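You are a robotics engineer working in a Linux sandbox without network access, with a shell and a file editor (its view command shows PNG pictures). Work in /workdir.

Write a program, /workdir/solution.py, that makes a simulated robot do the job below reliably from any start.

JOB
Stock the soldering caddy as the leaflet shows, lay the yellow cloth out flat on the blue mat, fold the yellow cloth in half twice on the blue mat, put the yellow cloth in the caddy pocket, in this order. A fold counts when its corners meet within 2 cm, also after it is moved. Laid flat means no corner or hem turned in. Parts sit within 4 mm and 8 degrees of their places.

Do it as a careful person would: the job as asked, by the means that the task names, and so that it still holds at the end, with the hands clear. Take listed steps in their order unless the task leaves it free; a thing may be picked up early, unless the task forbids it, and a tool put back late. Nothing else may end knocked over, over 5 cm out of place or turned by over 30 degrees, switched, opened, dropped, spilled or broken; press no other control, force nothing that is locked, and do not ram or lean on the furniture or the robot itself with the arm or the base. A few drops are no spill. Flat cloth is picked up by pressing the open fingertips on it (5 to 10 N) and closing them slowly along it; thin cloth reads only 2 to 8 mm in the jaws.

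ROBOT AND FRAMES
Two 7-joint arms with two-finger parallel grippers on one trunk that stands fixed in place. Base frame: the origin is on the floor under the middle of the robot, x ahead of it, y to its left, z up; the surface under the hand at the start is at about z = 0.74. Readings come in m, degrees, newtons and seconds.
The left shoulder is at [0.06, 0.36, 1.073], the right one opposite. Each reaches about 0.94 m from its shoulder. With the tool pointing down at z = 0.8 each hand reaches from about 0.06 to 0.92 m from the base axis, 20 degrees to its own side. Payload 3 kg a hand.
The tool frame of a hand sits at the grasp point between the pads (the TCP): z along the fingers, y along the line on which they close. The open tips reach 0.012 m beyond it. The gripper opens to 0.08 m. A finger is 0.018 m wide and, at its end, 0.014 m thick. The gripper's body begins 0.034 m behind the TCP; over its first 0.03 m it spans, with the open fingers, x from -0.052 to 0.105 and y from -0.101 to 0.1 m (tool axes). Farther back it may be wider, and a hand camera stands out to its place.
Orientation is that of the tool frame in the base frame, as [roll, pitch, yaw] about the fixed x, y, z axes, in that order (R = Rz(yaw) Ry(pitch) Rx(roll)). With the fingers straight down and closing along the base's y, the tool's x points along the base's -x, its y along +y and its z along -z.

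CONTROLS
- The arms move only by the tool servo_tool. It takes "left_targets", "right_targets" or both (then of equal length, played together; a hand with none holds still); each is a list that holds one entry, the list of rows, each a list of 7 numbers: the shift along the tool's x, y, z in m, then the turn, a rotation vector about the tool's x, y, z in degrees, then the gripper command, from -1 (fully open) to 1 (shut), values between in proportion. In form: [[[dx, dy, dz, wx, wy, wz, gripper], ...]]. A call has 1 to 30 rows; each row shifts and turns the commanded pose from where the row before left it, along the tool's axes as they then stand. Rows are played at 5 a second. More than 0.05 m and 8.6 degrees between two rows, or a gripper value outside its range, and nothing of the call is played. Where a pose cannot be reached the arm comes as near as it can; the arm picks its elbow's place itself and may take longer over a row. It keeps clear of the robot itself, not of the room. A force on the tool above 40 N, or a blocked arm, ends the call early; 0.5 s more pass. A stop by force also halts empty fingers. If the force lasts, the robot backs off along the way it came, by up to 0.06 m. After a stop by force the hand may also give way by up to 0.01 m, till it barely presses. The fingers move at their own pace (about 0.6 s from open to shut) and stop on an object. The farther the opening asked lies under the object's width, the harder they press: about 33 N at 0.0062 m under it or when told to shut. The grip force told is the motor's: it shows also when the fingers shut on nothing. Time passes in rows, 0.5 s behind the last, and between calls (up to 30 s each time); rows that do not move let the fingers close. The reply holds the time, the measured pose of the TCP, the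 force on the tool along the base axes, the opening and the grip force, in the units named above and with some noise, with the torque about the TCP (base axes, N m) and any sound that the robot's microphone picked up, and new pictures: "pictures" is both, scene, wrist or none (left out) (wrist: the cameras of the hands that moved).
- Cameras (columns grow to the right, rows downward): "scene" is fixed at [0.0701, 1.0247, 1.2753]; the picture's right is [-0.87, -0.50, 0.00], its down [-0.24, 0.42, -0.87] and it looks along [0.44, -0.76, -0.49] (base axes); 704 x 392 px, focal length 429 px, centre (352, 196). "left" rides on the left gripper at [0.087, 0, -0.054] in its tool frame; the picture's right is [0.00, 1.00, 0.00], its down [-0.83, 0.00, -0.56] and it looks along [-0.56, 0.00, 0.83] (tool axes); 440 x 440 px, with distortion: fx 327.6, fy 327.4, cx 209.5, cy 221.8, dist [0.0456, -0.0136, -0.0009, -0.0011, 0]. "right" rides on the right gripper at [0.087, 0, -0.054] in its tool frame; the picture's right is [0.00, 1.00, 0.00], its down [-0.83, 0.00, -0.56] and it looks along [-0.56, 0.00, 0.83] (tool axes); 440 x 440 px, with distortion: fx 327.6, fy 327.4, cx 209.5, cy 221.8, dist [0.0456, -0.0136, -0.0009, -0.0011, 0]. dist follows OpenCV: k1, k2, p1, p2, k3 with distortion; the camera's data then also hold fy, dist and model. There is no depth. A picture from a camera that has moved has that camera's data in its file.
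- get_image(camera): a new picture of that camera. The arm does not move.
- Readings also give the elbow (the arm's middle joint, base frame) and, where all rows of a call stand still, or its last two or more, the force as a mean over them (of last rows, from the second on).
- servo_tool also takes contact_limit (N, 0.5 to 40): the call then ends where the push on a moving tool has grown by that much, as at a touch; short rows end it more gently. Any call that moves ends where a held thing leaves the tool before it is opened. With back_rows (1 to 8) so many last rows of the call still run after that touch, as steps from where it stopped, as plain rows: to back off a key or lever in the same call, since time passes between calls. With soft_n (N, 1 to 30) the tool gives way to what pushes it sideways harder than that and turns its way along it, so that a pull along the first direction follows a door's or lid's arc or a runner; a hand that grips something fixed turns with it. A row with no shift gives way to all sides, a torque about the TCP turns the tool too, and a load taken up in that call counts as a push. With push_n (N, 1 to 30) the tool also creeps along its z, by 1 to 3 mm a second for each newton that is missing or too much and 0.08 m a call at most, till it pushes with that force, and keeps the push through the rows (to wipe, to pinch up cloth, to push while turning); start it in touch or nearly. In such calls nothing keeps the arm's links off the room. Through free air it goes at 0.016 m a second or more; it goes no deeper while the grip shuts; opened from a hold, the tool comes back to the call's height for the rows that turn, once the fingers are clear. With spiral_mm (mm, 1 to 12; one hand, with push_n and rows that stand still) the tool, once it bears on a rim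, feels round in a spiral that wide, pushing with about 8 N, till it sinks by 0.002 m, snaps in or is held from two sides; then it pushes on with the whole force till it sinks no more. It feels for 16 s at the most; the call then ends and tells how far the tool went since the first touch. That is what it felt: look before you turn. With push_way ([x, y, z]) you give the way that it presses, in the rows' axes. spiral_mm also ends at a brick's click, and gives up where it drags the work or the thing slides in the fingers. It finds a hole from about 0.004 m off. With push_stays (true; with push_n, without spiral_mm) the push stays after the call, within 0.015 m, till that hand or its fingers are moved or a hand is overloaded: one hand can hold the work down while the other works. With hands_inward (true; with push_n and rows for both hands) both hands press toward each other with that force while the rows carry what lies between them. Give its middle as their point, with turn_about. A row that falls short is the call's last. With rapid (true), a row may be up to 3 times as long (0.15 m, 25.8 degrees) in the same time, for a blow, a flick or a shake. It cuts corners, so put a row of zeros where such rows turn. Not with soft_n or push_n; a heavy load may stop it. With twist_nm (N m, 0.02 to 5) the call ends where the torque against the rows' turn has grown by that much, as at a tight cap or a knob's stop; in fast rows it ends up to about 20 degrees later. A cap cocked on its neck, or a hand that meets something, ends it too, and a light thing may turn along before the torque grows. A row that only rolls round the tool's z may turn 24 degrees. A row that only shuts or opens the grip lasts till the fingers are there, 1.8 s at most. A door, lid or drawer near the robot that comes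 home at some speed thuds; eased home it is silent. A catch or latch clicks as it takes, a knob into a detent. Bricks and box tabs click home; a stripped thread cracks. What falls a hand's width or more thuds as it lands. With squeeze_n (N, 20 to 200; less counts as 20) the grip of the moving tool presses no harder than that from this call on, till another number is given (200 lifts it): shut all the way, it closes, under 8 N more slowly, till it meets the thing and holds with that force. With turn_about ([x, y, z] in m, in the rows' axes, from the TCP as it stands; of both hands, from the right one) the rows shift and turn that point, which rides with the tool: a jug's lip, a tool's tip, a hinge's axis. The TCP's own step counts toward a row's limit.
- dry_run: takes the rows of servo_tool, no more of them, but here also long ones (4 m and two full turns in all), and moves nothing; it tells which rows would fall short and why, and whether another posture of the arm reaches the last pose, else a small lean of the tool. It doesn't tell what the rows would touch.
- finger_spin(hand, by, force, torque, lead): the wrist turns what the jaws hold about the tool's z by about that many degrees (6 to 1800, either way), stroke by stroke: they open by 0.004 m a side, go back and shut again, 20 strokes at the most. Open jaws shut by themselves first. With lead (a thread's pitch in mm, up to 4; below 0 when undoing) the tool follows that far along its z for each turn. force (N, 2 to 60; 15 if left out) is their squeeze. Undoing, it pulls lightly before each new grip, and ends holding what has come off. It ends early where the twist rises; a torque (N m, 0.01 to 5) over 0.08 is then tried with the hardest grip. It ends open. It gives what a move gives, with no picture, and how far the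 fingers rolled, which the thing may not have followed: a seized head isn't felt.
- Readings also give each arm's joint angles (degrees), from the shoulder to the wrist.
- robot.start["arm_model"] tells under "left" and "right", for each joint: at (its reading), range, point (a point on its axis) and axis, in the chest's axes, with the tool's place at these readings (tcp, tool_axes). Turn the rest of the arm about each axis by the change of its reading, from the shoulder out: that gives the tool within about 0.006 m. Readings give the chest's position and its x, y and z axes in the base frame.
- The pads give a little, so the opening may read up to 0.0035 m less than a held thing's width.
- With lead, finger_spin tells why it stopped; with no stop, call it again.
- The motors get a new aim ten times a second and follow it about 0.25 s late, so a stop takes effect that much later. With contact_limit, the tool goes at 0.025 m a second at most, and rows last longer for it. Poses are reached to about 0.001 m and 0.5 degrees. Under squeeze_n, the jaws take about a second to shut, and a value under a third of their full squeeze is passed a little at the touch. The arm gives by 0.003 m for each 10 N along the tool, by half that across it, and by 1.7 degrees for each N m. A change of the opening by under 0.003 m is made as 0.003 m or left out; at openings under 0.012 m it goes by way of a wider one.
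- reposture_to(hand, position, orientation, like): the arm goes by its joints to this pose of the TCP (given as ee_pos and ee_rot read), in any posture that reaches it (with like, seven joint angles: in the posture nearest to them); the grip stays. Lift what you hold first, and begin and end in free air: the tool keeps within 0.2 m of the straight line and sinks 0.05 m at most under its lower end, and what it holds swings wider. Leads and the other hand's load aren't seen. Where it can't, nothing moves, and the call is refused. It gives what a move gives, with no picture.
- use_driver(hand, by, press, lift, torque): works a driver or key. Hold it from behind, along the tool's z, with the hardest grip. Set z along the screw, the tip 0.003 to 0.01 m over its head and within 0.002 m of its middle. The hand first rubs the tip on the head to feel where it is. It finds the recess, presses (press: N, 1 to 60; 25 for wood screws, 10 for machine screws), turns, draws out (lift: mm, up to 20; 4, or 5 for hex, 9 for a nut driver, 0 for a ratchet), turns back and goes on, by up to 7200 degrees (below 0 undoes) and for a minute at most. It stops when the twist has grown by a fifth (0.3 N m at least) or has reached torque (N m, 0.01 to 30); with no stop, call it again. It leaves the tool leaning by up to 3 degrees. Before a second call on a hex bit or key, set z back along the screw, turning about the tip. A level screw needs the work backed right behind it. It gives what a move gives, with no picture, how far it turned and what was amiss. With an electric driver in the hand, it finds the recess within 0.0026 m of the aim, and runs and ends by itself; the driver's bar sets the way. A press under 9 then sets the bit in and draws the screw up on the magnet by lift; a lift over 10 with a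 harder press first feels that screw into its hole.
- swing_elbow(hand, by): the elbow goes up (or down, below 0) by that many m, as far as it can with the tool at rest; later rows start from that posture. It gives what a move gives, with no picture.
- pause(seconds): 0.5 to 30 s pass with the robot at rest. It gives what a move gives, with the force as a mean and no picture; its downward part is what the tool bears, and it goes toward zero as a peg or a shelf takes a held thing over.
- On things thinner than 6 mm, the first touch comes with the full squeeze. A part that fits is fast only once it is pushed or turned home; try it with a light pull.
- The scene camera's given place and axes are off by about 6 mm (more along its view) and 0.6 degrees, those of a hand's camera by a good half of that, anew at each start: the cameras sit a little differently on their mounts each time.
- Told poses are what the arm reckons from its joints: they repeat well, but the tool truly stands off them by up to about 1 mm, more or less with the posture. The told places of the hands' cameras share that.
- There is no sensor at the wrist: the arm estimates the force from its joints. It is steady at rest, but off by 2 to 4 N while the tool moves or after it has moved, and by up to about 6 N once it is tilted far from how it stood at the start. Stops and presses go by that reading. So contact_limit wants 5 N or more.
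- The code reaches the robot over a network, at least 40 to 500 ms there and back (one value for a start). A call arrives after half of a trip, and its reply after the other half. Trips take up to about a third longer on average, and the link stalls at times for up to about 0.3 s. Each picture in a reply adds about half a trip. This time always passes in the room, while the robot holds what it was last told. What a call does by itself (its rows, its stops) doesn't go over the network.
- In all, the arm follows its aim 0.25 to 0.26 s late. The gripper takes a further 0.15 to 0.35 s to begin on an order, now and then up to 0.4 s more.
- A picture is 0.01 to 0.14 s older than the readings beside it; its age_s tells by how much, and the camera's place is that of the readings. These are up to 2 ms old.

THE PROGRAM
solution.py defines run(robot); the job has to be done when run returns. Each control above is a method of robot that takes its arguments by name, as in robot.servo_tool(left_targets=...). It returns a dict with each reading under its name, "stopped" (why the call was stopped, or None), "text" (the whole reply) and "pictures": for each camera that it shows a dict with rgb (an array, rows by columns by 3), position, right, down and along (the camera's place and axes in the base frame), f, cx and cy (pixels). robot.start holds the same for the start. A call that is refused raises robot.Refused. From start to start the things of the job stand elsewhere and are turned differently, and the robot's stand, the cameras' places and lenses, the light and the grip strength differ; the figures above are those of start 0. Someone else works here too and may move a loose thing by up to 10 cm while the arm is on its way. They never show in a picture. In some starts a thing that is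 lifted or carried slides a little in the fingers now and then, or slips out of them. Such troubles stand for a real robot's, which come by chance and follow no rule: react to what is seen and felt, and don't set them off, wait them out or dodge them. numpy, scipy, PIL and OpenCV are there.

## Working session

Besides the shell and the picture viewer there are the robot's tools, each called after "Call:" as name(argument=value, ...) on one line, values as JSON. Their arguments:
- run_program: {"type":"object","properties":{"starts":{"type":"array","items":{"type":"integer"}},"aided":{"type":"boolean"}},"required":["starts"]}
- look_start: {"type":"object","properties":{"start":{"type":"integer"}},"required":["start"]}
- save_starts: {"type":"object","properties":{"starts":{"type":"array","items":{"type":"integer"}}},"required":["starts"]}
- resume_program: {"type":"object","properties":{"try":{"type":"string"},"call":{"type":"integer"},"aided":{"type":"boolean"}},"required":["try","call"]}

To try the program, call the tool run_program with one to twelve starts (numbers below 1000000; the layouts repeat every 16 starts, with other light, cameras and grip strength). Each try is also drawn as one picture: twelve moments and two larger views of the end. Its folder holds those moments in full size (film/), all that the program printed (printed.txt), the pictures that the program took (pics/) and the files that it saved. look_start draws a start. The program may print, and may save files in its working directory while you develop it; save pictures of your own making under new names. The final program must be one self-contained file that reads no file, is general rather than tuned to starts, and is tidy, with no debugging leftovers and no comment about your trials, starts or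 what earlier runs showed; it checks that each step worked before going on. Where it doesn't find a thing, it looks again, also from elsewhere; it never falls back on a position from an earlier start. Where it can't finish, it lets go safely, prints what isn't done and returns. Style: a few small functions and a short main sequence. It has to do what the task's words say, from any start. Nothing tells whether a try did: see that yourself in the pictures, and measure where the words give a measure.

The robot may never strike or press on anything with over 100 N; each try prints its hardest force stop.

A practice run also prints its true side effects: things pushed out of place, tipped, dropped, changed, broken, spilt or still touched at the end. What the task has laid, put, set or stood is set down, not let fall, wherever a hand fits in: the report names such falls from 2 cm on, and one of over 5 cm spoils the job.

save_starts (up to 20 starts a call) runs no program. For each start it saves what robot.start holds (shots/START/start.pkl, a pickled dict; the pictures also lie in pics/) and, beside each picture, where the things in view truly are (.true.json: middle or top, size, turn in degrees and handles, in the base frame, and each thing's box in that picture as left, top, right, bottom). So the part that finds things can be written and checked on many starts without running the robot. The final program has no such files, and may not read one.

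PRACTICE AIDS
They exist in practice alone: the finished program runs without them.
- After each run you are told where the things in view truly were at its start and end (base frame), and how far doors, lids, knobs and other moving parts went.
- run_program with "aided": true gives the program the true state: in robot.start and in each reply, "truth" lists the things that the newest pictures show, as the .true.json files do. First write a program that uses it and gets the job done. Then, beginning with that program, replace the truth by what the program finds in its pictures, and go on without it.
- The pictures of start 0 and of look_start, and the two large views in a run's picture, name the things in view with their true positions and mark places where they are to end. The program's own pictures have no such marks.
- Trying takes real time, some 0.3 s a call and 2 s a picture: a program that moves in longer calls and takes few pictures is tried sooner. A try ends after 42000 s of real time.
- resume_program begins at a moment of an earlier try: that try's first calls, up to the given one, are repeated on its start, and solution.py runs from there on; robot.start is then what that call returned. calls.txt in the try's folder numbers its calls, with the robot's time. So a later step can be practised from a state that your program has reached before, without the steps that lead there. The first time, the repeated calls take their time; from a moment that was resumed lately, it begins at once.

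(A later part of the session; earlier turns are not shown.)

```bash
cd /workdir && cat src/g_main.py && cat src/d_stock.py
```

```text
# ---------------------------------------------------------------- the job

def clear_hands(rig):
    """Sets down whatever the hands still hold, and takes them up."""
    holding = [hand for hand in HANDS if rig.opening[hand] < 0.015 and rig.width(hand) > EMPTY]
    if holding:
        rig.move({hand: [(above(rig.pose(hand)[0], 0.025), None)] for hand in holding}, 0.05, contact_limit=7)
        rig.play({hand: [(*rig.pose(hand), rig.width(hand) + 0.02)] * 3 for hand in holding})
    rig.lift(HANDS, CRUISE)


def run(robot):
    rig, undone = Rig(robot), ["stocking the caddy", "laying out, folding and stowing the cloth"]
    try:
        bench = meet_bench(rig)
        stock(rig, bench)
        undone.pop(0)
        stow_cloth(rig, bench)
    except (Unfinished, robot.Refused) as why:
        print("Not done: %s (%s)." % ("; ".join(undone), why))
        clear_hands(rig)
# ---------------------------------------------------------------- stocking: looking

MOUNT = np.array([0.004, 0.004, 0.004, 0.007, 0.007, 0.007])
RIGHT_REST = np.array([0.42, -0.66, 1.1]), tool(0)


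def look_around(rig, caddy, yaws, beside=0.16):
    """Pictures of the board and the mat round it from several sides."""
    rig.lift(["left"], CRUISE)
    middle, views = placed(np.array([0, beside, 0]), caddy)[:2], []
    for yaw in sorted(yaws, reverse=bool(split("left", *rig.pose("left"))[5] > -50)):
        rig.go({"left": [(*camera_at(above(middle - toward(yaw) * 0.15, 0.4), yaw, 13), 0.08)]})
        rig.unwind("left")
        views.append(rig.view("left"))
    return views


def set_right_camera(rig, parts, caddy):
    """Sets the right camera's mount right by the caddy's holes."""
    rig.travel("left", above(caddy[0][:2] + [0, 0.3], 0.28), tool(-60))
    views = []
    for offset, height, yaw in (((-0.02, -0.2), 0.36, 80), ((0, -0.12), 0.18, 100), ((-0.12, -0.1), 0.28, 30)):
        rig.travel("right", *in_reach("right", above(caddy[0][:2] + offset, height), tool(yaw)))
        views.append(rig.view("right"))
    rig.mount["right"] = fit_caddy(views, parts, caddy, np.zeros(6), np.r_[0.0005, 0.0005, 0.0002, 0, 0, 0.002, MOUNT], (14, 8, 4, 2, 2))[1]
    log("right mount", rig.mount["right"], np.concatenate(fit_caddy.last[1]).std())  #DEV
    rig.travel("right", *RIGHT_REST)


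def meet_bench(rig):
    """Finds the caddy, uses its holes to set the cameras' mounts right, and finds the parts."""
    parts = leaflet_parts()
    rig.lift(HANDS, 0.3)
    rig.travel("right", *RIGHT_REST)
    for place in ((0.4, 0.25, 1.17), (0.4, 0.05, 1.17), (0.4, 0.5, 1.17), (0.48, 0.25, 1.12), (0.3, 0.25, 1.2)):
        rig.go({"left": [(*camera_at(np.array(place), 0, 18), 0.08)]})
        views = [rig.view("left")]
        caddy = find_caddy(views[0], parts)
        if caddy:
            break
    else:
        raise Unfinished("the caddy was not found")
    for yaw in SIDES[0]:
        rig.go({"left": [(above(caddy[0], 0.17), tool(yaw))]})
        views.append(rig.view("left"))
    views += look_around(rig, caddy, SIDES[0])
    caddy, rig.mount["left"] = fit_caddy(views[1:], parts, caddy, np.zeros(6), np.r_[0.01, 0.01, 0.0002, 0, 0, 0.05, MOUNT], (14, 8, 4, 2, 2))
    log("caddy", caddy[0], heading(caddy[1][:, 0]), rig.mount["left"])  #DEV
    views[0].aim(rig.mount["left"])
    bench = Bench(caddy, parts, views[-3:])
    survey(rig, bench, [bench.note(view) for view in views][-3:])
    set_right_camera(rig, parts, caddy)
    return bench


def shows(view, part, others):
    """The share of the part's upper body that has its colour in a picture; nan if it can't be seen there."""
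    spots = np.array([(x, y, part.shoulder - z) for x in (-0.004, 0.004) for y in (-0.004, 0.004) for z in (0.002, 0.008)])
    return np.mean(sample(likeness(view, part, others), view.pixels(placed(spots, part.pose)), np.nan))


def search(bench, views, parts):
    """Finds these parts in the pictures, unless they showed better in earlier ones."""
    for part in parts:
        earlier = part.pose, part.support, part.views
        part.pose, part.support, part.views = max((*locate(views, part, bench.parts, bench.caddy), views), earlier, key=lambda fit: fit[1])
    for part in (part for part in parts if part.pose and part.views is views):
        likes = [likeness(view, part, bench.parts) for view in views]
        find_top(views if part.is_box else [], likes, part)
        part.pose = settle(views, likes, part, part.pose)[0]
        part.seated = norm(part.pose[0] - bench.seat(part, 0)[0]) < 0.005 and part.tilt() < 8
        tell(part, "survey %.2f" % part.support)  #DEV


def survey(rig, bench, views):
    """Checks the seated parts and finds the others, looking further left for any that don't show well."""
    for part in bench.parts:
        part.seated = part.seated and sum(shows(view, part, bench.parts) < 0.4 for view in views) < 2
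        if not part.seated:
            part.pose, part.support, part.sure = None, 0, 0
    search(bench, views, [part for part in bench.parts if not part.seated])
    doubtful = [part for part in bench.parts if not part.seated and part.support < WELL_SEEN]
    if doubtful:
        log("  FURTHER", [part.name for part in doubtful])  #DEV
        search(bench, [bench.note(view) for view in look_around(rig, bench.caddy, (70, 0, -70), 0.38)], doubtful)


def look_again(rig, bench, part):
    """Takes a close look at a part; tells whether it and its neighbours are still about where they were."""
    views, before = [bench.note(rig.view("left")), *part.views], part.pose
    likes = [likeness(view, part, bench.parts) for view in views]
    part.pose, support = refine(views[:1], likes, part, before, ON_THE_LEVEL, (10, 5, 3, 2))
    if part.views and norm(part.pose[0] - before[0]) < 0.004:
        part.pose = settle(views, likes, part, part.pose)[0]
    gone = [other for other in bench.parts if other.pose and not other.seated and norm(other.pose[0] - other.missed_at) > 0.005
            and shows(views[0], other, bench.parts) < 0.2]
    for other in gone:
        other.missed_at = other.pose[0]
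    tell(part, "again %.2f moved %s gone %s" % (support, np.round((part.pose[0] - before[0]) * 1000, 1), [o.name for o in gone]))  #DEV
    find_top(views[:1], likes, part)
    return not gone and (support > 0.2 or np.isnan(shows(views[0], part, bench.parts)))


# ---------------------------------------------------------------- stocking: planning

SIDES = (70, -50, -170), (40, -30, -120), (10, -80, -160)
SLACK, TIGHT = 0.012, 0.005
CRUISE = 0.195
STOCKING_TIME = 2500


def ease(terrain, pose, opening):
    """How comfortably the left hand comes down to a pose; below 0 it can't."""
    (p, R), high = pose, (above(pose[0], CRUISE), pose[1])
    reach = min(reach_left("left", *pose), reach_left("left", *high)) if R[2, 2] < -0.47 else -1
    folded = norm((p - 0.21 * R[:, 2] - SHOULDER["left"])[:2]) < 0.4
    room = terrain.room_for_hand(pose, opening) if reach > -0.052 * folded else 0
    if room < 0.0005 or not terrain.bench.under_shelf(high):
        return -9
    wrist = min(150 - abs(split("left", p, R)[5] - easy_yaw("left", p - 0.21 * R[:, 2])), 2 * (wrist_bend("left", *high) - 20))
    return -9 if wrist < 0 else 1 + 150 * min(room, 0.007) + 8 * min(reach, 0.03) + min(wrist, 50) / 200 - np.arccos(min(-R[2, 2], 1)) / 1.6


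def grips_on(part, pose):
    """The tool poses that hold a part, each with the width held and a worth; a short one that lies may be held by its ends."""
    p, R = pose
    if not part.is_box and R[2, 2] < 0.999:
        R = R @ turn(UP, heading(R[2]))
    depths = {min(depth, part.shoulder) for depth in (0.001, 0.009, 0.018, 0.03)}
    pitches = {side * pitch for side in (1, -1) for pitch in (0, 15, 30, 35, 40, 45, 60, 75, 90, 105, 120)}
    for spin, pitch, depth in itertools.product(range(0, 360, 90 if part.is_box else 15), pitches, depths):
        q, S = compose((p, R), (UP * (part.shoulder - depth), tool(spin, pitch)))
        width = part.size[0 if spin % 180 else 1]
        if S[2, 2] < -0.47 and abs(S[2, 1]) < 0.48:
            lowest = p[2] - part.depth(R) + 0.004 + tip_depth(S, width + SLACK)
            for rise in (0, 0.0045)[:1 + (q[2] < lowest)]:
                yield (np.r_[q[:2], max(q[2], lowest + rise)], S), width, 0.3 * (depth > 0.005) - 5 * depth - abs(S[2, 1]) - 100 * rise
    for side, pitch, rise in itertools.product((90, -90), (0, 20, -20), (0, 0.009)):
        if abs(R[2, 2]) < 0.3 and part.size[2] < 0.066:
            S = tool(heading(R[:, 2]) + side, pitch)
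            yield (p + UP * max(0.004 + tip_depth(S, part.size[2] + SLACK) - part.depth(R), rise), S), part.size[2], -1 - 50 * rise


def picks(bench, part, others):
    """The grips that the hand can get to between other solids, the best first: worth, tool pose, width held and opening."""
    found, terrain = [], Terrain(bench, others + [0.88 * solid + 0.12 * part.pose[0] for solid in part.at()])
    for pose, width, worth in grips_on(part, part.pose):
        for slack, loss in ((SLACK, 0), (TIGHT, 0.6)):
            comfort = ease(terrain, pose, width + slack)
            if comfort > 0:
                found.append((worth + comfort - loss, pose, width, width + slack))
                break
    level = [pick for pick in found if abs(pick[1][1][2, 1]) < 0.3]
    return sorted(level or found, key=lambda pick: -pick[0])


def boxed_in(bench, part):
    """Whether a part would be much harder to get at once those before it are seated."""
    earlier = bench.parts[:bench.parts.index(part)]
    seated = [solid for other in earlier for solid in other.at(bench.seat(other, 90))]
    now, then = (max([0] + [pick[0] for pick in picks(bench, part, others)])
                 for others in (bench.solids([part]), bench.solids(earlier + [part]) + seated))
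    return then < min(1.6, now - 0.3)


def free_spots(bench, terrain, to_stay=False):
    """Two places on the mat beside the board with room round them; what is to stay there keeps off the handiest one."""
    spots = placed(np.mgrid[-0.1:0.13:0.02, 0.275:0.43:0.02, -0.018:-0.017].reshape(3, -1).T, bench.caddy)
    radii = norm(spots[:, :2] - SHOULDER["left"][:2])
    worths = np.minimum(terrain.room(spots), 0.07 if to_stay else 0.11) - 0.2 * abs(radii - (0.62 if to_stay else 0.44))
    best = spots[np.argmax(worths)]
    return [best, spots[np.argmax(worths - (norm(spots - best) < 0.07))]]


def can_be_raised(terrain, part, pose, uprights):
    """Whether a part that lies in this pose could be stood up in one go."""
    grips = ((hand, compose(inverse(pose), hand), width) for hand, width, _ in grips_on(part, pose))
    return any(grip[1][2, 2] < -0.47 and ease(terrain, hand, width + SLACK) > 1
               and any(ease(terrain, compose(goal, grip), width + TIGHT) > 1 for goal in uprights) for hand, grip, width in grips)


def goals_for(bench, terrain, part, seat):
    """Where to take a part next, as lists of poses, the best list first: into its hole, upright on the mat, or lying there."""
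    if seat and part.tilt() < 6:
        yield [bench.seat(part, yaw) for yaw in ((90, 270) if part.is_box else range(0, 360, 15))]
    turns = [turn(UP, yaw) for yaw in range(0, 360, 30)]
    for to_stay in [True] * (not seat) + [False]:
        uprights = [(above(spot, part.size[2] / 2), R) for spot in free_spots(bench, terrain, to_stay) for R in turns]
        yield uprights
    lying = at_rest(part, part.pose)[1] if 45 < part.tilt() < 135 else turn([1, 0, 0], 90)
    poses = [(above(p, part.depth(lying)), R @ lying) for p, R in uprights]
    poses = [(p, R) for p, R in poses if norm(p - part.pose[0]) > 0.04 or angle_between(R, lying) > 45]
    yield [pose for pose in poses if can_be_raised(terrain, part, pose, uprights)]


def path_between(start, end):
    """Straight up, across at a safe height, and straight down."""
    return [(above(start[0], max(CRUISE, start[0][2] - MAT)), start[1]), (above(end[0], CRUISE), end[1]), end]


def plan_shift(rig, bench, part, seat):
    """The best grip (in the part's axes), the width held, the opening and the part's goal; None if there is no way."""
    choices, terrain = picks(bench, part, bench.solids([part])), Terrain(bench, bench.solids([part]))
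    for goals in goals_for(bench, terrain, part, seat):
        plans = []
        for worth, pose, width, opening in choices:
            grip = compose(inverse(part.pose), pose)
            for goal in goals * (len(plans) < 200):
                end = compose(goal, grip)
                comfort = ease(terrain, end, width + TIGHT) - angle_between(pose[1], end[1]) / 900
                plans += [(worth + comfort, pose, end, (grip, width, opening, goal))] * bool(comfort > 0)
        plans.sort(key=lambda plan: -plan[0])
        for worth, pose, end, plan in [plans[i] for i in (0, 1, 3, 7, 15, 30, 60, 120) if i < len(plans)]:
            ways = {"left": path_between(rig.pose("left"), pose) + path_between(pose, end)}
            high = [row[:2] for row in rig.tracks(ways, 0.24)["left"][3:] if row[0][2] > MAT + CRUISE - 0.001]
            if all(terrain.room_for_hand(row, 0.08) > 0.004 and bench.under_shelf(row) for row in high) and rig.can_reach(ways):
                log("  plan", part.name, "%.2f" % worth, len(choices), len(plans), "pick", split("left", *pose).round(3), "%.4f" % terrain.room_for_hand(pose, plan[2]), "put", split("left", *end).round(3), "%.4f" % terrain.room_for_hand(end, plan[1] + TIGHT), "w", np.array(plan[1:3]))  #DEV
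                return plan


# ---------------------------------------------------------------- stocking: moving a part

def come_above(rig, pose, opening):
    ways = path_between(rig.pose("left"), pose)[:2]
    arrived = rig.go({"left": [ways[0], (*ways[1], opening)]})
    rig.unwind("left")
    return arrived


def feel_down(rig, pose, last, opening):
    """Goes down to a pose, the last stretch by touch; tells how far above it the hand ended."""
    stopped = rig.move({"left": [(*raised(pose, last), opening)]}, 0.12)
    for attempt in range(3):
        if not (stopped or rig.is_at("left", *pose, 0.0035)):
            stopped = rig.move({"left": [(*pose, opening)]}, 0.05, contact_limit=7)
    return rig.pose("left")[0][2] - pose[0][2]


def release(rig, opening):
    """Opens the fingers a little and goes straight up."""
    pose = rig.pose("left")
    rig.play({"left": [(*pose, opening)] * 3})
    rig.move({"left": [raised(pose, 0.008), raised(pose, 0.03), (above(pose[0], CRUISE), None)]}, 0.15)


def holds(rig, width):
    return -0.005 < rig.width("left") - width < 0.002


def take(rig, part, grip, width, opening):
    """Grips the part; tells whether the hand holds it."""
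    pose, top = compose(part.pose, grip), np.vstack(part.at())[:, 2].max()
    rig.go({"left": [(above(pose[0], CRUISE - 0.02), pose[1], opening)]})
    if feel_down(rig, pose, top + 0.025 - pose[0][2], opening) < 0.003:
        rig.play({"left": [(*pose, 0)]}, squeeze_n=20)
        say(rig, "  gripped %.4f" % width, ["left"])  #DEV
        if holds(rig, width):
            part.views = []
            return True
    release(rig, opening)


def in_hand(rig, bench, part, grip):
    """Looks at the held part, which may have slid; gives the picture and the grip as it now is."""
    view, hand = bench.note(rig.view("left")), rig.pose("left")
    part.pose = before = compose(hand, inverse(grip))
    freedom = np.array([0.002, 0.001, 0.006, 0.005, 0.06, 0.01])
    pose, support = refine([view], [likeness(view, part, bench.parts)], part, before, freedom, (16, 10, 5, 3, 2), hand[1])
    slid = placed(-UP * part.size[2] / 2, pose) - placed(-UP * part.size[2] / 2, before)
    log("  in hand %.2f" % support, "foot", (slid * 1000).round(1), "turn", (np.degrees(Rotation.from_matrix(pose[1] @ before[1].T).as_rotvec()) @ hand[1]).round(1), "w", rig.width("left"))  #DEV
    if support > 0.25 and (norm(slid) > 0.0045 or angle_between(pose[1], before[1]) > 3.5):
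        part.pose = pose
    tell(part, "held")  #DEV
    return view, compose(inverse(part.pose), hand)


def hover(rig, bench, part, grip, goal):
    """Brings the held part just over its goal and looks at it there; gives the picture and the grip."""
    end = compose(goal, grip)
    if come_above(rig, end, 0):
        rig.go({"left": [raised(end, 0.05)]}, 0.15)
    return in_hand(rig, bench, part, grip)


def press_home(rig, part):
    """Presses on a part that may stick in its hole; tells whether it is down then."""
    pose = part.pose[0] + UP * (part.size[2] / 2 + 0.012), tool(split("left", *rig.pose("left"))[5])
    rig.go({"left": [(above(pose[0], CRUISE), pose[1], 0)]})
    if feel_down(rig, raised(pose, -0.002), 0.028, 0) > 0.004:
        rig.play({"left": [(*rig.pose("left"), 0)] * 6}, push_n=15)
    short = rig.pose("left")[0][2] - pose[0][2]
    say(rig, "  pressed %.4f" % short, ["left"])  #DEV
    rig.lift(["left"], CRUISE)
    return short < 0.003


def insert(rig, bench, part, grip, width, goal):
    """Puts the held part into its hole, and failing that back on the mat; tells whether it is seated."""
    for attempt in range(3):
        view, grip = hover(rig, bench, part, grip, goal)
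        if not holds(rig, width):
            return False
        seen = fit_caddy([view], bench.parts, bench.caddy, rig.mount["left"], np.r_[0.001, 0.001, np.zeros(10)], (4, 2, 2))[0]
        log("  hole", ((seen[0] - bench.caddy[0]) * 1000).round(1))  #DEV
        end = compose((goal[0] + seen[0] - bench.caddy[0] - 0.002 * UP, goal[1]), grip)
        short = feel_down(rig, end, CADDY_TOP - HOLE_FLOOR + 0.008, 0)
        say(rig, "  down %.4f" % short, ["left"])  #DEV
        if 0.005 < short < 0.035:
            rig.play({"left": [(*rig.pose("left"), 0)] * 5}, push_n=8, spiral_mm=4, push_way=(-end[1][2]).tolist())
            short = rig.pose("left")[0][2] - end[0][2]
            say(rig, "  spiral %.4f" % short, ["left"])  #DEV
        if short < 0.015 and holds(rig, width):
            release(rig, width + TIGHT)
            part.pose = goal
            part.seated = short < 0.005 or press_home(rig, part)
            return part.seated
    spot = free_spots(bench, Terrain(bench, bench.solids([part])))[0]
    set_down(rig, bench, part, grip, width, (above(spot, part.size[2] / 2), goal[1]))
    return False


def set_down(rig, bench, part, grip, width, goal):
    """Sets the held part down on the mat; tells whether that went as planned."""
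    end = compose(goal, hover(rig, bench, part, grip, goal)[1])
    if not holds(rig, width):
        return False
    short = feel_down(rig, raised(end, -0.003), 0.028, 0)
    say(rig, "  down %.4f" % short, ["left"])  #DEV
    release(rig, width + SLACK)
    part.pose = goal
    return short < 0.009


def viewpoint(bench, part):
    """A pose from which the left camera has a close look at a part."""
    poses = [in_reach("left", above(part.pose[0][:2] - toward(-30) * back, CRUISE), tool(-30)) for back in (0.03, 0.07, 0.11, 0.2)]
    return next(filter(bench.under_shelf, poses), poses[-1])


def shift(rig, bench, part, seat):
    """Takes a part one step on toward its hole, or out of the way; tells whether all went as planned, None if there is no way."""
    if part.tilt() > 6 and part.views:
        come_above(rig, viewpoint(bench, part), 0.08)
        if not look_again(rig, bench, part):
            return False
    plan = plan_shift(rig, bench, part, seat)
    if not plan:
        return None
    (grip, width, opening, goal), before = plan, part.pose
    if not (come_above(rig, compose(before, grip), 0.08) and look_again(rig, bench, part)):
        return False
    if norm(part.pose[0] - before[0]) > 0.004 or angle_between(part.pose[1], before[1]) > 8:
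        part.replans += 1
        return part.replans % 4 > 0
    put = insert if norm(goal[0] - bench.seat(part, 0)[0]) < 0.001 else set_down
    return bool(take(rig, part, grip, width, opening) and put(rig, bench, part, grip, width, goal))


def advance(rig, bench, aside):
    """Takes the next part of the leaflet a step on, after moving aside what is in its way or would be boxed in."""
    loose = [part for part in bench.parts if not part.seated]
    if not (loose and loose[0].pose):
        return False
    others = [part for part in loose[1:] if part.pose and part not in aside]
    early = [part for part in others if part.tilt() > 45 and boxed_in(bench, part)]
    for part in early + loose[:1] + sorted(others, key=lambda other: norm(other.pose[0] - loose[0].pose[0])):
        say(rig, "== %s" % part.name, [])  #DEV
        done = shift(rig, bench, part, part is loose[0])
        if done is not None:
            aside += [part] * (not part.views)
            return done
    aside.clear()


def stock(rig, bench):
    """Seats the parts in the leaflet's order, looking them all over whenever something is amiss and at the end."""
    sides, aside = itertools.cycle(SIDES), []
    while rig.now["t"] < STOCKING_TIME:
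        if not advance(rig, bench, aside):
            survey(rig, bench, [bench.note(view) for view in look_around(rig, bench.caddy, next(sides))])
            if all(part.seated for part in bench.parts):
                return
    raise Unfinished("not in the caddy: " + ", ".join(part.name for part in bench.parts if not part.seated))
```

```bash
cd /workdir && for f in c_parts d_find d_stock; do diff src/${f}_057.py src/$f.py; done; cat final.py; cat exp/r11.py; cat b.sh
```

```text
16c16
<         self.support = self.sure = 0
---
>         self.support = self.sure = self.replans = 0
114a115,121
> def afloat(part, pose, caddy):
>     """How far a part in this pose would hang over the caddy, the board or the mat; the leaflet's drawings seem to."""
>     x, y = abs(placed(pose[0], inverse(caddy))[:2] - [0, -0.1])
>     level = CADDY_TOP if x < 0.135 and y < 0.2 else BOARD if x < 0.165 and y < 0.345 else MAT
>     return max(pose[0][2] - part.depth(pose[1]) - level - 0.004, 0)
> 
> 
120c127
<         fits += [settle(views, likes, part, pose) for place in likely_places(views, searched, part, caddy[0])
---
>         found = [settle(views, likes, part, pose) for place in likely_places(views, searched, part, caddy[0])
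121a129
>         fits += [(pose, support - 12 * afloat(part, pose, caddy)) for pose, support in found]
134c134
<         if S[2, 2] < -0.47 and abs(S[2, 1]) < 0.3:
---
>         if S[2, 2] < -0.47 and abs(S[2, 1]) < 0.48:
138c138
<     for side, pitch in itertools.product((90, -90), (0, 20, -20)):
---
>     for side, pitch, rise in itertools.product((90, -90), (0, 20, -20), (0, 0.009)):
141c141
<             yield (p + UP * max(0.004 + tip_depth(S, part.size[2] + SLACK) - part.depth(R), 0), S), part.size[2], -1
---
>             yield (p + UP * max(0.004 + tip_depth(S, part.size[2] + SLACK) - part.depth(R), rise), S), part.size[2], -1 - 50 * rise
153c153,154
<     return sorted(found, key=lambda pick: -pick[0])
---
>     level = [pick for pick in found if abs(pick[1][1][2, 1]) < 0.3]
>     return sorted(level or found, key=lambda pick: -pick[0])
352c353,354
<         return True
---
>         part.replans += 1
>         return part.replans % 4 > 0
import re
head='''"""Stocks the soldering caddy, lays the yellow cloth flat, folds it twice and puts it into the caddy's pocket.

Everything is found in the hand cameras' pictures. Lengths are in metres and angles in degrees, in the base frame;
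a height is one over the mat unless it is said otherwise.
"""
'''
parts=[open('src/%s.py'%n).read().strip('\n') for n in 'a_core b_view c_parts d_find d_bench d_stock e_shape f_cloth g_main'.split()]
s=head+'\n\n\n'.join(parts)+'\n'
s=''.join(l for l in s.splitlines(True) if '#DEV' not in l).replace(', pictures=PICS','')
open('solution.py','w').write(s); print(s.count('\n'),'lines')
PICS='none'
def run(robot):
    global STOCKING_TIME
    rig=Rig(robot); note_truth(robot.start); STOCKING_TIME=rig.now['t']+400
    caddy=(np.array([0.53572,0.25477,0.77198]),turn(UP,0.067)); rig.mount['left']=np.array([-0.00138679,0.00292559,-0.00069377,0.00062715,-0.00096394,0.00701213])
    parts=leaflet_parts(); views=look_around(rig,caddy,SIDES[0]); bench=Bench(caddy,parts,views)
    for p in parts[:4]: p.pose,p.seated=bench.seat(p,90),True
    survey(rig,bench,[bench.note(v) for v in views])
    try: stock(rig,bench); print('stocked',rig.now['t'])
    except Unfinished as e: print(e,rig.now['t'])
#!/bin/bash
./build.sh src/a_core.py src/b_view.py exp/dbg.py src/c_parts.py src/d_find.py src/d_bench.py src/d_stock.py src/e_shape.py src/f_cloth.py src/g_main.py "$@"
```

```bash
cd /workdir && ls runs | tail -30 && for d in runs/057_*; do echo $d $(tail -1 $d/calls.txt | cut -c1-80); done; nproc
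```

```text
054_start846
054_start847
055_start848
055_start849
055_start850
055_start851
055_start852
055_start853
055_start854
055_start855
055_start857
055_start859
055_start861
055_start862
056_start827
057_start900
057_start901
057_start902
057_start903
057_start904
057_start905
057_start906
057_start907
057_start908
057_start909
057_start910
057_start911
058_start907
059_start907
060_start907
runs/057_start900 2379 6126.7 s get_image
runs/057_start901 542 1260.3 s get_image
runs/057_start902 602 1424.2 s get_image
runs/057_start903 2772 7509.1 s servo_tool
runs/057_start904 2663 6972.0 s get_image
runs/057_start905 606 1307.2 s get_image
runs/057_start906 1483 3826.2 s get_image
runs/057_start907 1954 2502.6 s servo_tool
runs/057_start908 1154 2569.6 s get_image
runs/057_start909 1617 4137.0 s get_image
runs/057_start910 681 1553.5 s get_image
runs/057_start911 390 797.4 s get_image
2
```

```bash
cd /workdir && cat src/a_core.py && cat exp/dbg.py
```

```text
import contextlib
import functools
import itertools

import cv2
import numpy as np
from scipy import ndimage
from scipy.optimize import least_squares
from scipy.spatial import ConvexHull
from scipy.spatial.transform import Rotation

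HANDS = ("left", "right")
SHOULDER = {"left": np.array([0.06, 0.36, 1.073]), "right": np.array([0.06, -0.36, 1.073])}
LENS = np.array([0.087, 0.0, -0.054])
UP = np.array([0.0, 0.0, 1.0])
DOWN = np.diag([-1.0, 1.0, -1.0])
MAT = 0.74


class Unfinished(Exception):
    """The job can't be taken any further."""


class Snagged(Exception):
    """The arms did not get through with the cloth."""


# ---------------------------------------------------------------- geometry

def unit(v):
    return np.asarray(v, float) / max(np.linalg.norm(v), 1e-12)


def norm(v):
    return np.linalg.norm(v, axis=-1)


def turn(axis, degrees):
    return Rotation.from_rotvec(unit(axis) * degrees, degrees=True).as_matrix()


def swing(a, b):
    """The least turn that takes one unit vector to another."""
    return turn(np.cross(a, b), np.degrees(np.arctan2(norm(np.cross(a, b)), a @ b)))


def heading(v):
    return np.degrees(np.arctan2(v[1], v[0]))


def toward(degrees):
    return np.array([np.cos(np.radians(degrees)), np.sin(np.radians(degrees))])


def across(v):
    """The level vector a quarter turn to the left of v."""
    return np.array([-v[1], v[0]])


def nearest(angle, to, period=360):
    return to + (angle - to + period / 2) % period - period / 2


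def above(xy, height):
    return np.array([xy[0], xy[1], MAT + height])


def compose(a, b):
    """A pose given in the axes of another; a pose is a place and axes."""
    return a[0] + a[1] @ b[0], a[1] @ b[1]


def inverse(pose):
    return -pose[0] @ pose[1], pose[1].T


def shifted(pose, x):
    return pose[0] + x[:3], Rotation.from_rotvec(x[3:]).as_matrix() @ pose[1]


def placed(points, pose):
    return pose[0] + points @ pose[1].T


def raised(pose, by):
    return pose[0] + UP * by, pose[1]


def angle_between(R, S):
    return np.degrees(Rotation.from_matrix(S.T @ R).magnitude())


def tool(yaw=0.0, pitch=0.0):
    """Fingers down and turned by yaw; a pitch above 0 swings the tips to the camera's side."""
    return turn(UP, yaw) @ turn([0, 1, 0], pitch) @ DOWN


def leaned(R, way, degrees):
    """R with the fingertips swung toward a level direction."""
    return turn([way[1], -way[0], 0], degrees) @ R


def easy_yaw(hand, p):
    """The yaw at which the last wrist joint is in the middle of its range."""
    return heading(p[:2] - SHOULDER[hand][:2]) + (-45 if hand == "left" else 45)


def reach_left(hand, p, R=DOWN):
    """How far inside the arm's reach a pose lies (below 0: outside)."""
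    wrist = p - 0.21 * R[:, 2] - SHOULDER[hand]
    return min(0.718 - np.hypot(norm(wrist[:2]) - 0.088, wrist[2]), norm(wrist[:2]) - 0.315)


def in_reach(hand, p, R):
    """The pose, leaned as little as the arm needs to get there."""
    out = unit(p[:2] - SHOULDER[hand][:2])
    tries = (leaned(R, out, lean) for lean in sorted(range(-40, 42, 2), key=abs))
    return p, next((S for S in tries if reach_left(hand, p, S) > 0.004), R)


def tip_depth(R, opening):
    """How far the fingertips reach below the TCP."""
    return abs(R[2]) @ [0.009, opening / 2 + 0.014, 0.012]


def box(low, high):
    return np.array(list(itertools.product(*zip(low, high))), float)


def circle(radius, z):
    return np.c_[toward(np.arange(0, 360, 10)).T * radius, np.full(36, z)]


def fingers(opening):
    """The corners of both fingers in the tool's axes."""
    side = [(0, 0.012), (0.014, 0.012), (0.027, -0.016), (0.027, -0.034), (0, -0.034)]
    return np.array([[(x, s * (opening / 2 + y), z) for y, z in side for x in (-0.01, 0.01)] for s in (1, -1)])


PALM = [box((-0.023, -0.102, -0.045), (0.023, 0.102, -0.034)), box((-0.03, -0.102, -0.11), (0.03, 0.102, -0.045)),
        box((-0.052, -0.017, -0.088), (0, 0.017, -0.046)), box((0, -0.016, -0.085), (0.116, 0.016, -0.048)),
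        np.r_[circle(0.05, -0.27)[::3], circle(0.05, -0.1)[::3]]]


def forearm(hand, p, R):
    """Where the elbow and the wrist are when the elbow is up."""
    shoulder, z = SHOULDER[hand], R[:, 2]
    top = p - 0.21 * z
    wrist = top - 0.088 * unit(top - shoulder - (top - shoulder) @ z * z)
    way, far = unit(wrist - shoulder), norm(wrist - shoulder)
    part = (far ** 2 + 0.327 ** 2 - 0.393 ** 2) / (2 * far)
    return shoulder + part * way + np.sqrt(max(0.327 ** 2 - part ** 2, 0)) * unit(UP - way[2] * way), wrist


def wrist_bend(hand, p, R):
    """The angle between forearm and tool; the wrist flails where it is small."""
    elbow, wrist = forearm(hand, p, R)
    return np.degrees(np.arccos(unit(wrist - elbow) @ R[:, 2]))


def arm_balls(hand, p, R):
    """Balls (middles, radii) that cover the forearm and the hand."""
    body = np.array([[0, 0, -0.21], [0, 0, -0.15], [0, 0.07, -0.07], [0, -0.07, -0.07], [-0.02, 0, -0.07], [0.095, 0, -0.067]])
    return np.r_[np.linspace(*forearm(hand, p, R), 7), placed(body, (p, R))], np.array([0.06] * 8 + [0.05, 0.032, 0.032, 0.032, 0.022])


def arms_apart(left, right):
    """The clearance between the arms at two poses."""
    (a, r), (b, s) = arm_balls("left", *left), arm_balls("right", *right)
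    return (norm(a[:, None] - b) - r[:, None] - s).min()


# ---------------------------------------------------------------- moving

def split(hand, p, R):
    """A pose as place, lean and yaw, in which straight paths stay clear of the wrist's limits."""
    axis = np.cross(-UP, R[:, 2])
    lean = unit(axis) * np.degrees(np.arctan2(norm(axis), -R[2, 2]))
    flat = Rotation.from_rotvec(-lean, degrees=True).as_matrix() @ R @ DOWN
    return np.r_[p, lean[:2], nearest(heading(flat[:, 0]), easy_yaw(hand, p))]


def join(a):
    return a[:3], Rotation.from_rotvec([a[3], a[4], 0], degrees=True).as_matrix() @ tool(a[5])


class Rig:
    """The robot, moved by poses in the base frame."""

    def __init__(self, robot):
        self.robot, self.now = robot, robot.start
        self.opening = {hand: min(self.width(hand), 0.08) for hand in HANDS}
        self.mount = {hand: np.zeros(6) for hand in HANDS}
        self.keep_off = lambda p, R: p

    def pose(self, hand):
        angles = self.now[hand + "_ee_rot"]
        return np.array(self.now[hand + "_ee_pos"]), Rotation.from_euler("xyz", angles, degrees=True).as_matrix()

    def width(self, hand):
        return self.now[hand + "_grip_width"]

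    def view(self, hand):
        reply = self.robot.get_image(camera=hand)
        note_truth(reply)  #DEV
        p, R = self.pose(hand)
        return View(reply["pictures"][hand], self.mount[hand], p + fingers(self.width(hand)) @ R.T)

    def rows(self, hand, track):
        (p, R), rows = self.pose(hand), []
        for q, S, opening in track:
            spin = Rotation.from_matrix(R.T @ S).as_rotvec(degrees=True)
            rows.append([float(v) for v in (*R.T @ (q - p), *spin, np.clip(1 - opening / 0.04, -1, 1))])
            p, R = q, S
        return [rows]

    def rows_done(self, tracks):
        """How far a call for both hands got; it ends at a row that falls short."""
        off = sum(np.array([norm(p - self.pose(h)[0]) + angle_between(R, self.pose(h)[1]) / 1000 for p, R, _ in track[:30]])
                  for h, track in tracks.items())
        if off[-1] > 0.012: log("  ENDED", self.now["t"], len(off) - np.argmin(off[::-1]), len(off), off.min())  #DEV
        return len(off) - (np.argmin(off[::-1]) if off[-1] > 0.012 else 0)

    def play(self, tracks, **options):
        """Plays one (place, axes, opening) per row and hand; tells why it was stopped, if it was."""
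        shortfalls = 0
        while any(tracks.values()):
            tracks = self.steps(tracks, 0.249, 8)
            self.now = self.robot.servo_tool(**{h + "_targets": self.rows(h, track[:30]) for h, track in tracks.items()}, **options)
            done = self.rows_done(tracks) if len(tracks) > 1 and not self.now["stopped"] and "push_n" not in options else 30
            shortfalls += 1 if done < min(len(next(iter(tracks.values()))), 30) else 0.3
            self.opening.update({h: track[:done][-1][2] for h, track in tracks.items()})
            tracks = {h: track[done:] for h, track in tracks.items()}
            note_truth(self.now)  #DEV
            if self.now["stopped"]: log("  STOP", self.now["t"], self.now["stopped"][:90])  #DEV
            if self.now["stopped"] or shortfalls > 3.5:
                return self.now["stopped"] or "the arms fell short"

    def steps(self, ways, speed, degrees=7):
        """Rows through each hand's goals (place, axes or None[, opening]), the hands keeping step."""
        at = {h: np.r_[split(h, *self.pose(h)), self.opening[h]] for h in ways}
        tracks = {h: [] for h in ways}
        for goals in zip(*ways.values()):
            to = {h: np.r_[np.r_[g[0], at[h][3:6]] if g[1] is None else split(h, *g[:2]), g[2] if g[2:] else at[h][6]]
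                  for h, g in zip(ways, goals)}
            steps = max(max(norm((to[h] - at[h])[:3]) * 5 / speed, norm((to[h] - at[h])[3:6]) / degrees - 0.01, 1) for h in ways)
            for s, h in itertools.product(np.linspace(0, 1, int(np.ceil(steps)) + 1)[1:], ways):
                a = at[h] + s * (to[h] - at[h])
                tracks[h].append((*join(a), a[6]))
            at = to
        return tracks

    def tracks(self, ways, speed):
        """The steps through the goals, bent round what is in the way."""
        return self.steps({h: [(self.keep_off(p, R), R, opening) for p, R, opening in track]
                           for h, track in self.steps(ways, speed).items()}, 0.245)

    def move(self, ways, speed=0.2, **options):
        return self.play(self.tracks(ways, speed), **options)

    def is_at(self, hand, p, R, gap=0.003, degrees=1.5):
        q, S = self.pose(hand)
        return norm(q - p) < gap and angle_between(R, S) < degrees

    def go(self, ways, speed=0.24):
        """Moves through free air and makes up for what fell short; tells whether the hands got there."""
        ends = {h: [track[-1]] for h, track in self.tracks(ways, speed).items()}
        for attempt in range(3):
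            if self.move(ends if attempt else ways, speed):
                return False
            if all(self.is_at(h, *ends[h][0][:2]) for h in ends):
                return True
            log("  SHORT", self.now["t"], {h: np.round(split(h, *self.pose(h)) - split(h, *ends[h][0][:2]), 3).tolist() for h in ends})  #DEV
        return False

    def can_reach(self, ways):
        """Whether the arms get through the goals, each other and their own limits counted."""
        tracks = {h: track[(len(track) - 1) % 4::4] for h, track in self.tracks(ways, 0.24).items()}
        try:
            text = self.robot.dry_run(**{h + "_targets": self.rows(h, track[-30:]) for h, track in tracks.items()})["text"]
        except self.robot.Refused:
            return False
        if "every row is in reach" not in text: log("  dry", text[:400].replace("\n", " "))  #DEV
        return "every row is in reach" in text

    def unwind(self, hand, goal=None):
        """Brings an elbow that has swung aside back up, or a stuck arm to its goal; the hand must be in free air."""
        angles, (p, R) = self.now[hand + "_joint angles"], goal or self.pose(hand)
        if abs(angles[2]) < 25 and (abs(angles[4]) < 25 or R[2, 2] > -0.95) and self.is_at(hand, p, R, 0.02, 8):
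            return
        side, out = 1 if hand == "right" else -1, heading(p[:2] - SHOULDER[hand][:2])
        like = [side * out, 0, 0, 120, 0, 60, side * (out - split(hand, p, R)[5])]
        with contextlib.suppress(self.robot.Refused):
            self.now = self.robot.reposture_to(hand=hand, position=p.tolist(), like=[float(a) for a in like],
                                               orientation=Rotation.from_matrix(R).as_euler("xyz", degrees=True).tolist())
            log("  unwind", hand, angles, self.now[hand + "_joint angles"])  #DEV

    def travel(self, hand, p, R):
        """Takes the empty hand to a pose high over the bench, keeping it off its shoulder."""
        here, out = self.pose(hand)[0], self.pose(hand)[0] - SHOULDER[hand]
        clear = here + np.r_[unit(out[:2]) * max(0.42 - norm(out[:2]), 0), max(MAT + 0.16 - here[2], 0)]
        self.go({hand: [(clear, None)] * bool(norm(clear - here) > 0.01) + [(p, R, 0.08)]})
        self.unwind(hand, (p, R))

    def lift(self, hands, height):
        """Takes the hands straight up to at least this height over the mat."""
        self.move({h: [(np.maximum(self.pose(h)[0], [-9, -9, MAT + height]), None)] for h in hands})


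import time as _time, os as _os
_T0=_time.time()
_LOG=open('log.txt','w')
try: START=int(_os.getcwd().split('start')[-1])
except Exception: START=0
VAR=START//16
TRUTH={}
def log(*a):
    print(*[np.round(x,4).tolist() if isinstance(x,(np.ndarray,np.floating,float)) else x for x in a],file=_LOG,flush=True)
def note_truth(reply):
    for t in reply.get('truth') or []: TRUTH[t['name']]=t
def say(rig, tag, hands=HANDS):
    n=rig.now
    log(tag, 't',n['t'], 'real %.0f'%(_time.time()-_T0), *[f"| {h[0]} {n[h+'_ee_pos']} F {n[h+'_ft_force']} w {n[h+'_grip_width']}" for h in hands])
def cl(tag):
    c=TRUTH.get('yellow cloth')
    if c: log(tag,c['own_corners'],'open',c['lies_open'],'top',c['top_z'],{k:v for k,v in c.items() if k not in ('name','centre','corners','own_corners','lies_open','top_z','box')} or '')
TN={'mask bottle':'solder mask bottle','tinner pot':'tip tinner pot','paste jar':'solder paste jar'}
def tell(part, text):
    t=TRUTH.get(TN.get(part.name,part.name))
    if not part.pose: return log('  ',part.name,text,'NOT FOUND',t and t['centre'])
    log('  ',part.name,text,'at',part.pose[0].round(3),'tilt %.0f'%part.tilt(),*(['err',((part.pose[0]-t['centre'])*1000).round(1),'true tilt',t['tilt']] if t else []))
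def true(): return np.array(TRUTH['yellow cloth']['own_corners'])
def gaps(tag):
    if 'yellow cloth' not in TRUTH: return
    c=true(); t=TRUTH['yellow cloth']; log(tag,'gaps',(np.sort([norm(c[i]-c[j]) for i in range(4) for j in range(i)])*1000).round().astype(int),'xy',(c[:,:2]*1000).round().astype(int),'z',((c[:,2]-MAT)*1000).round().astype(int),'top',round((t['top_z']-MAT)*1000),'open',t['lies_open'])
def aimed(grips):
    if 'yellow cloth' not in TRUTH: return
    c=true()[:,:2]; v=unit(grips[0].point-grips[1].point); u=-across(v); q=(c-grips[0].point)@np.c_[u,v]; o=np.argsort(-q[:,1])
    log('AIM off',np.round([-1000*q[o[:2],0].mean(),-1000*q[o[2:],0].mean()],1),'len',np.round(1000*abs(q[o[::2],0]-q[o[1::2],0])),'z',((true()[o,2]-MAT)*1000).round(),'w',grips[0].wide,'open',TRUTH['yellow cloth']['lies_open'])
```

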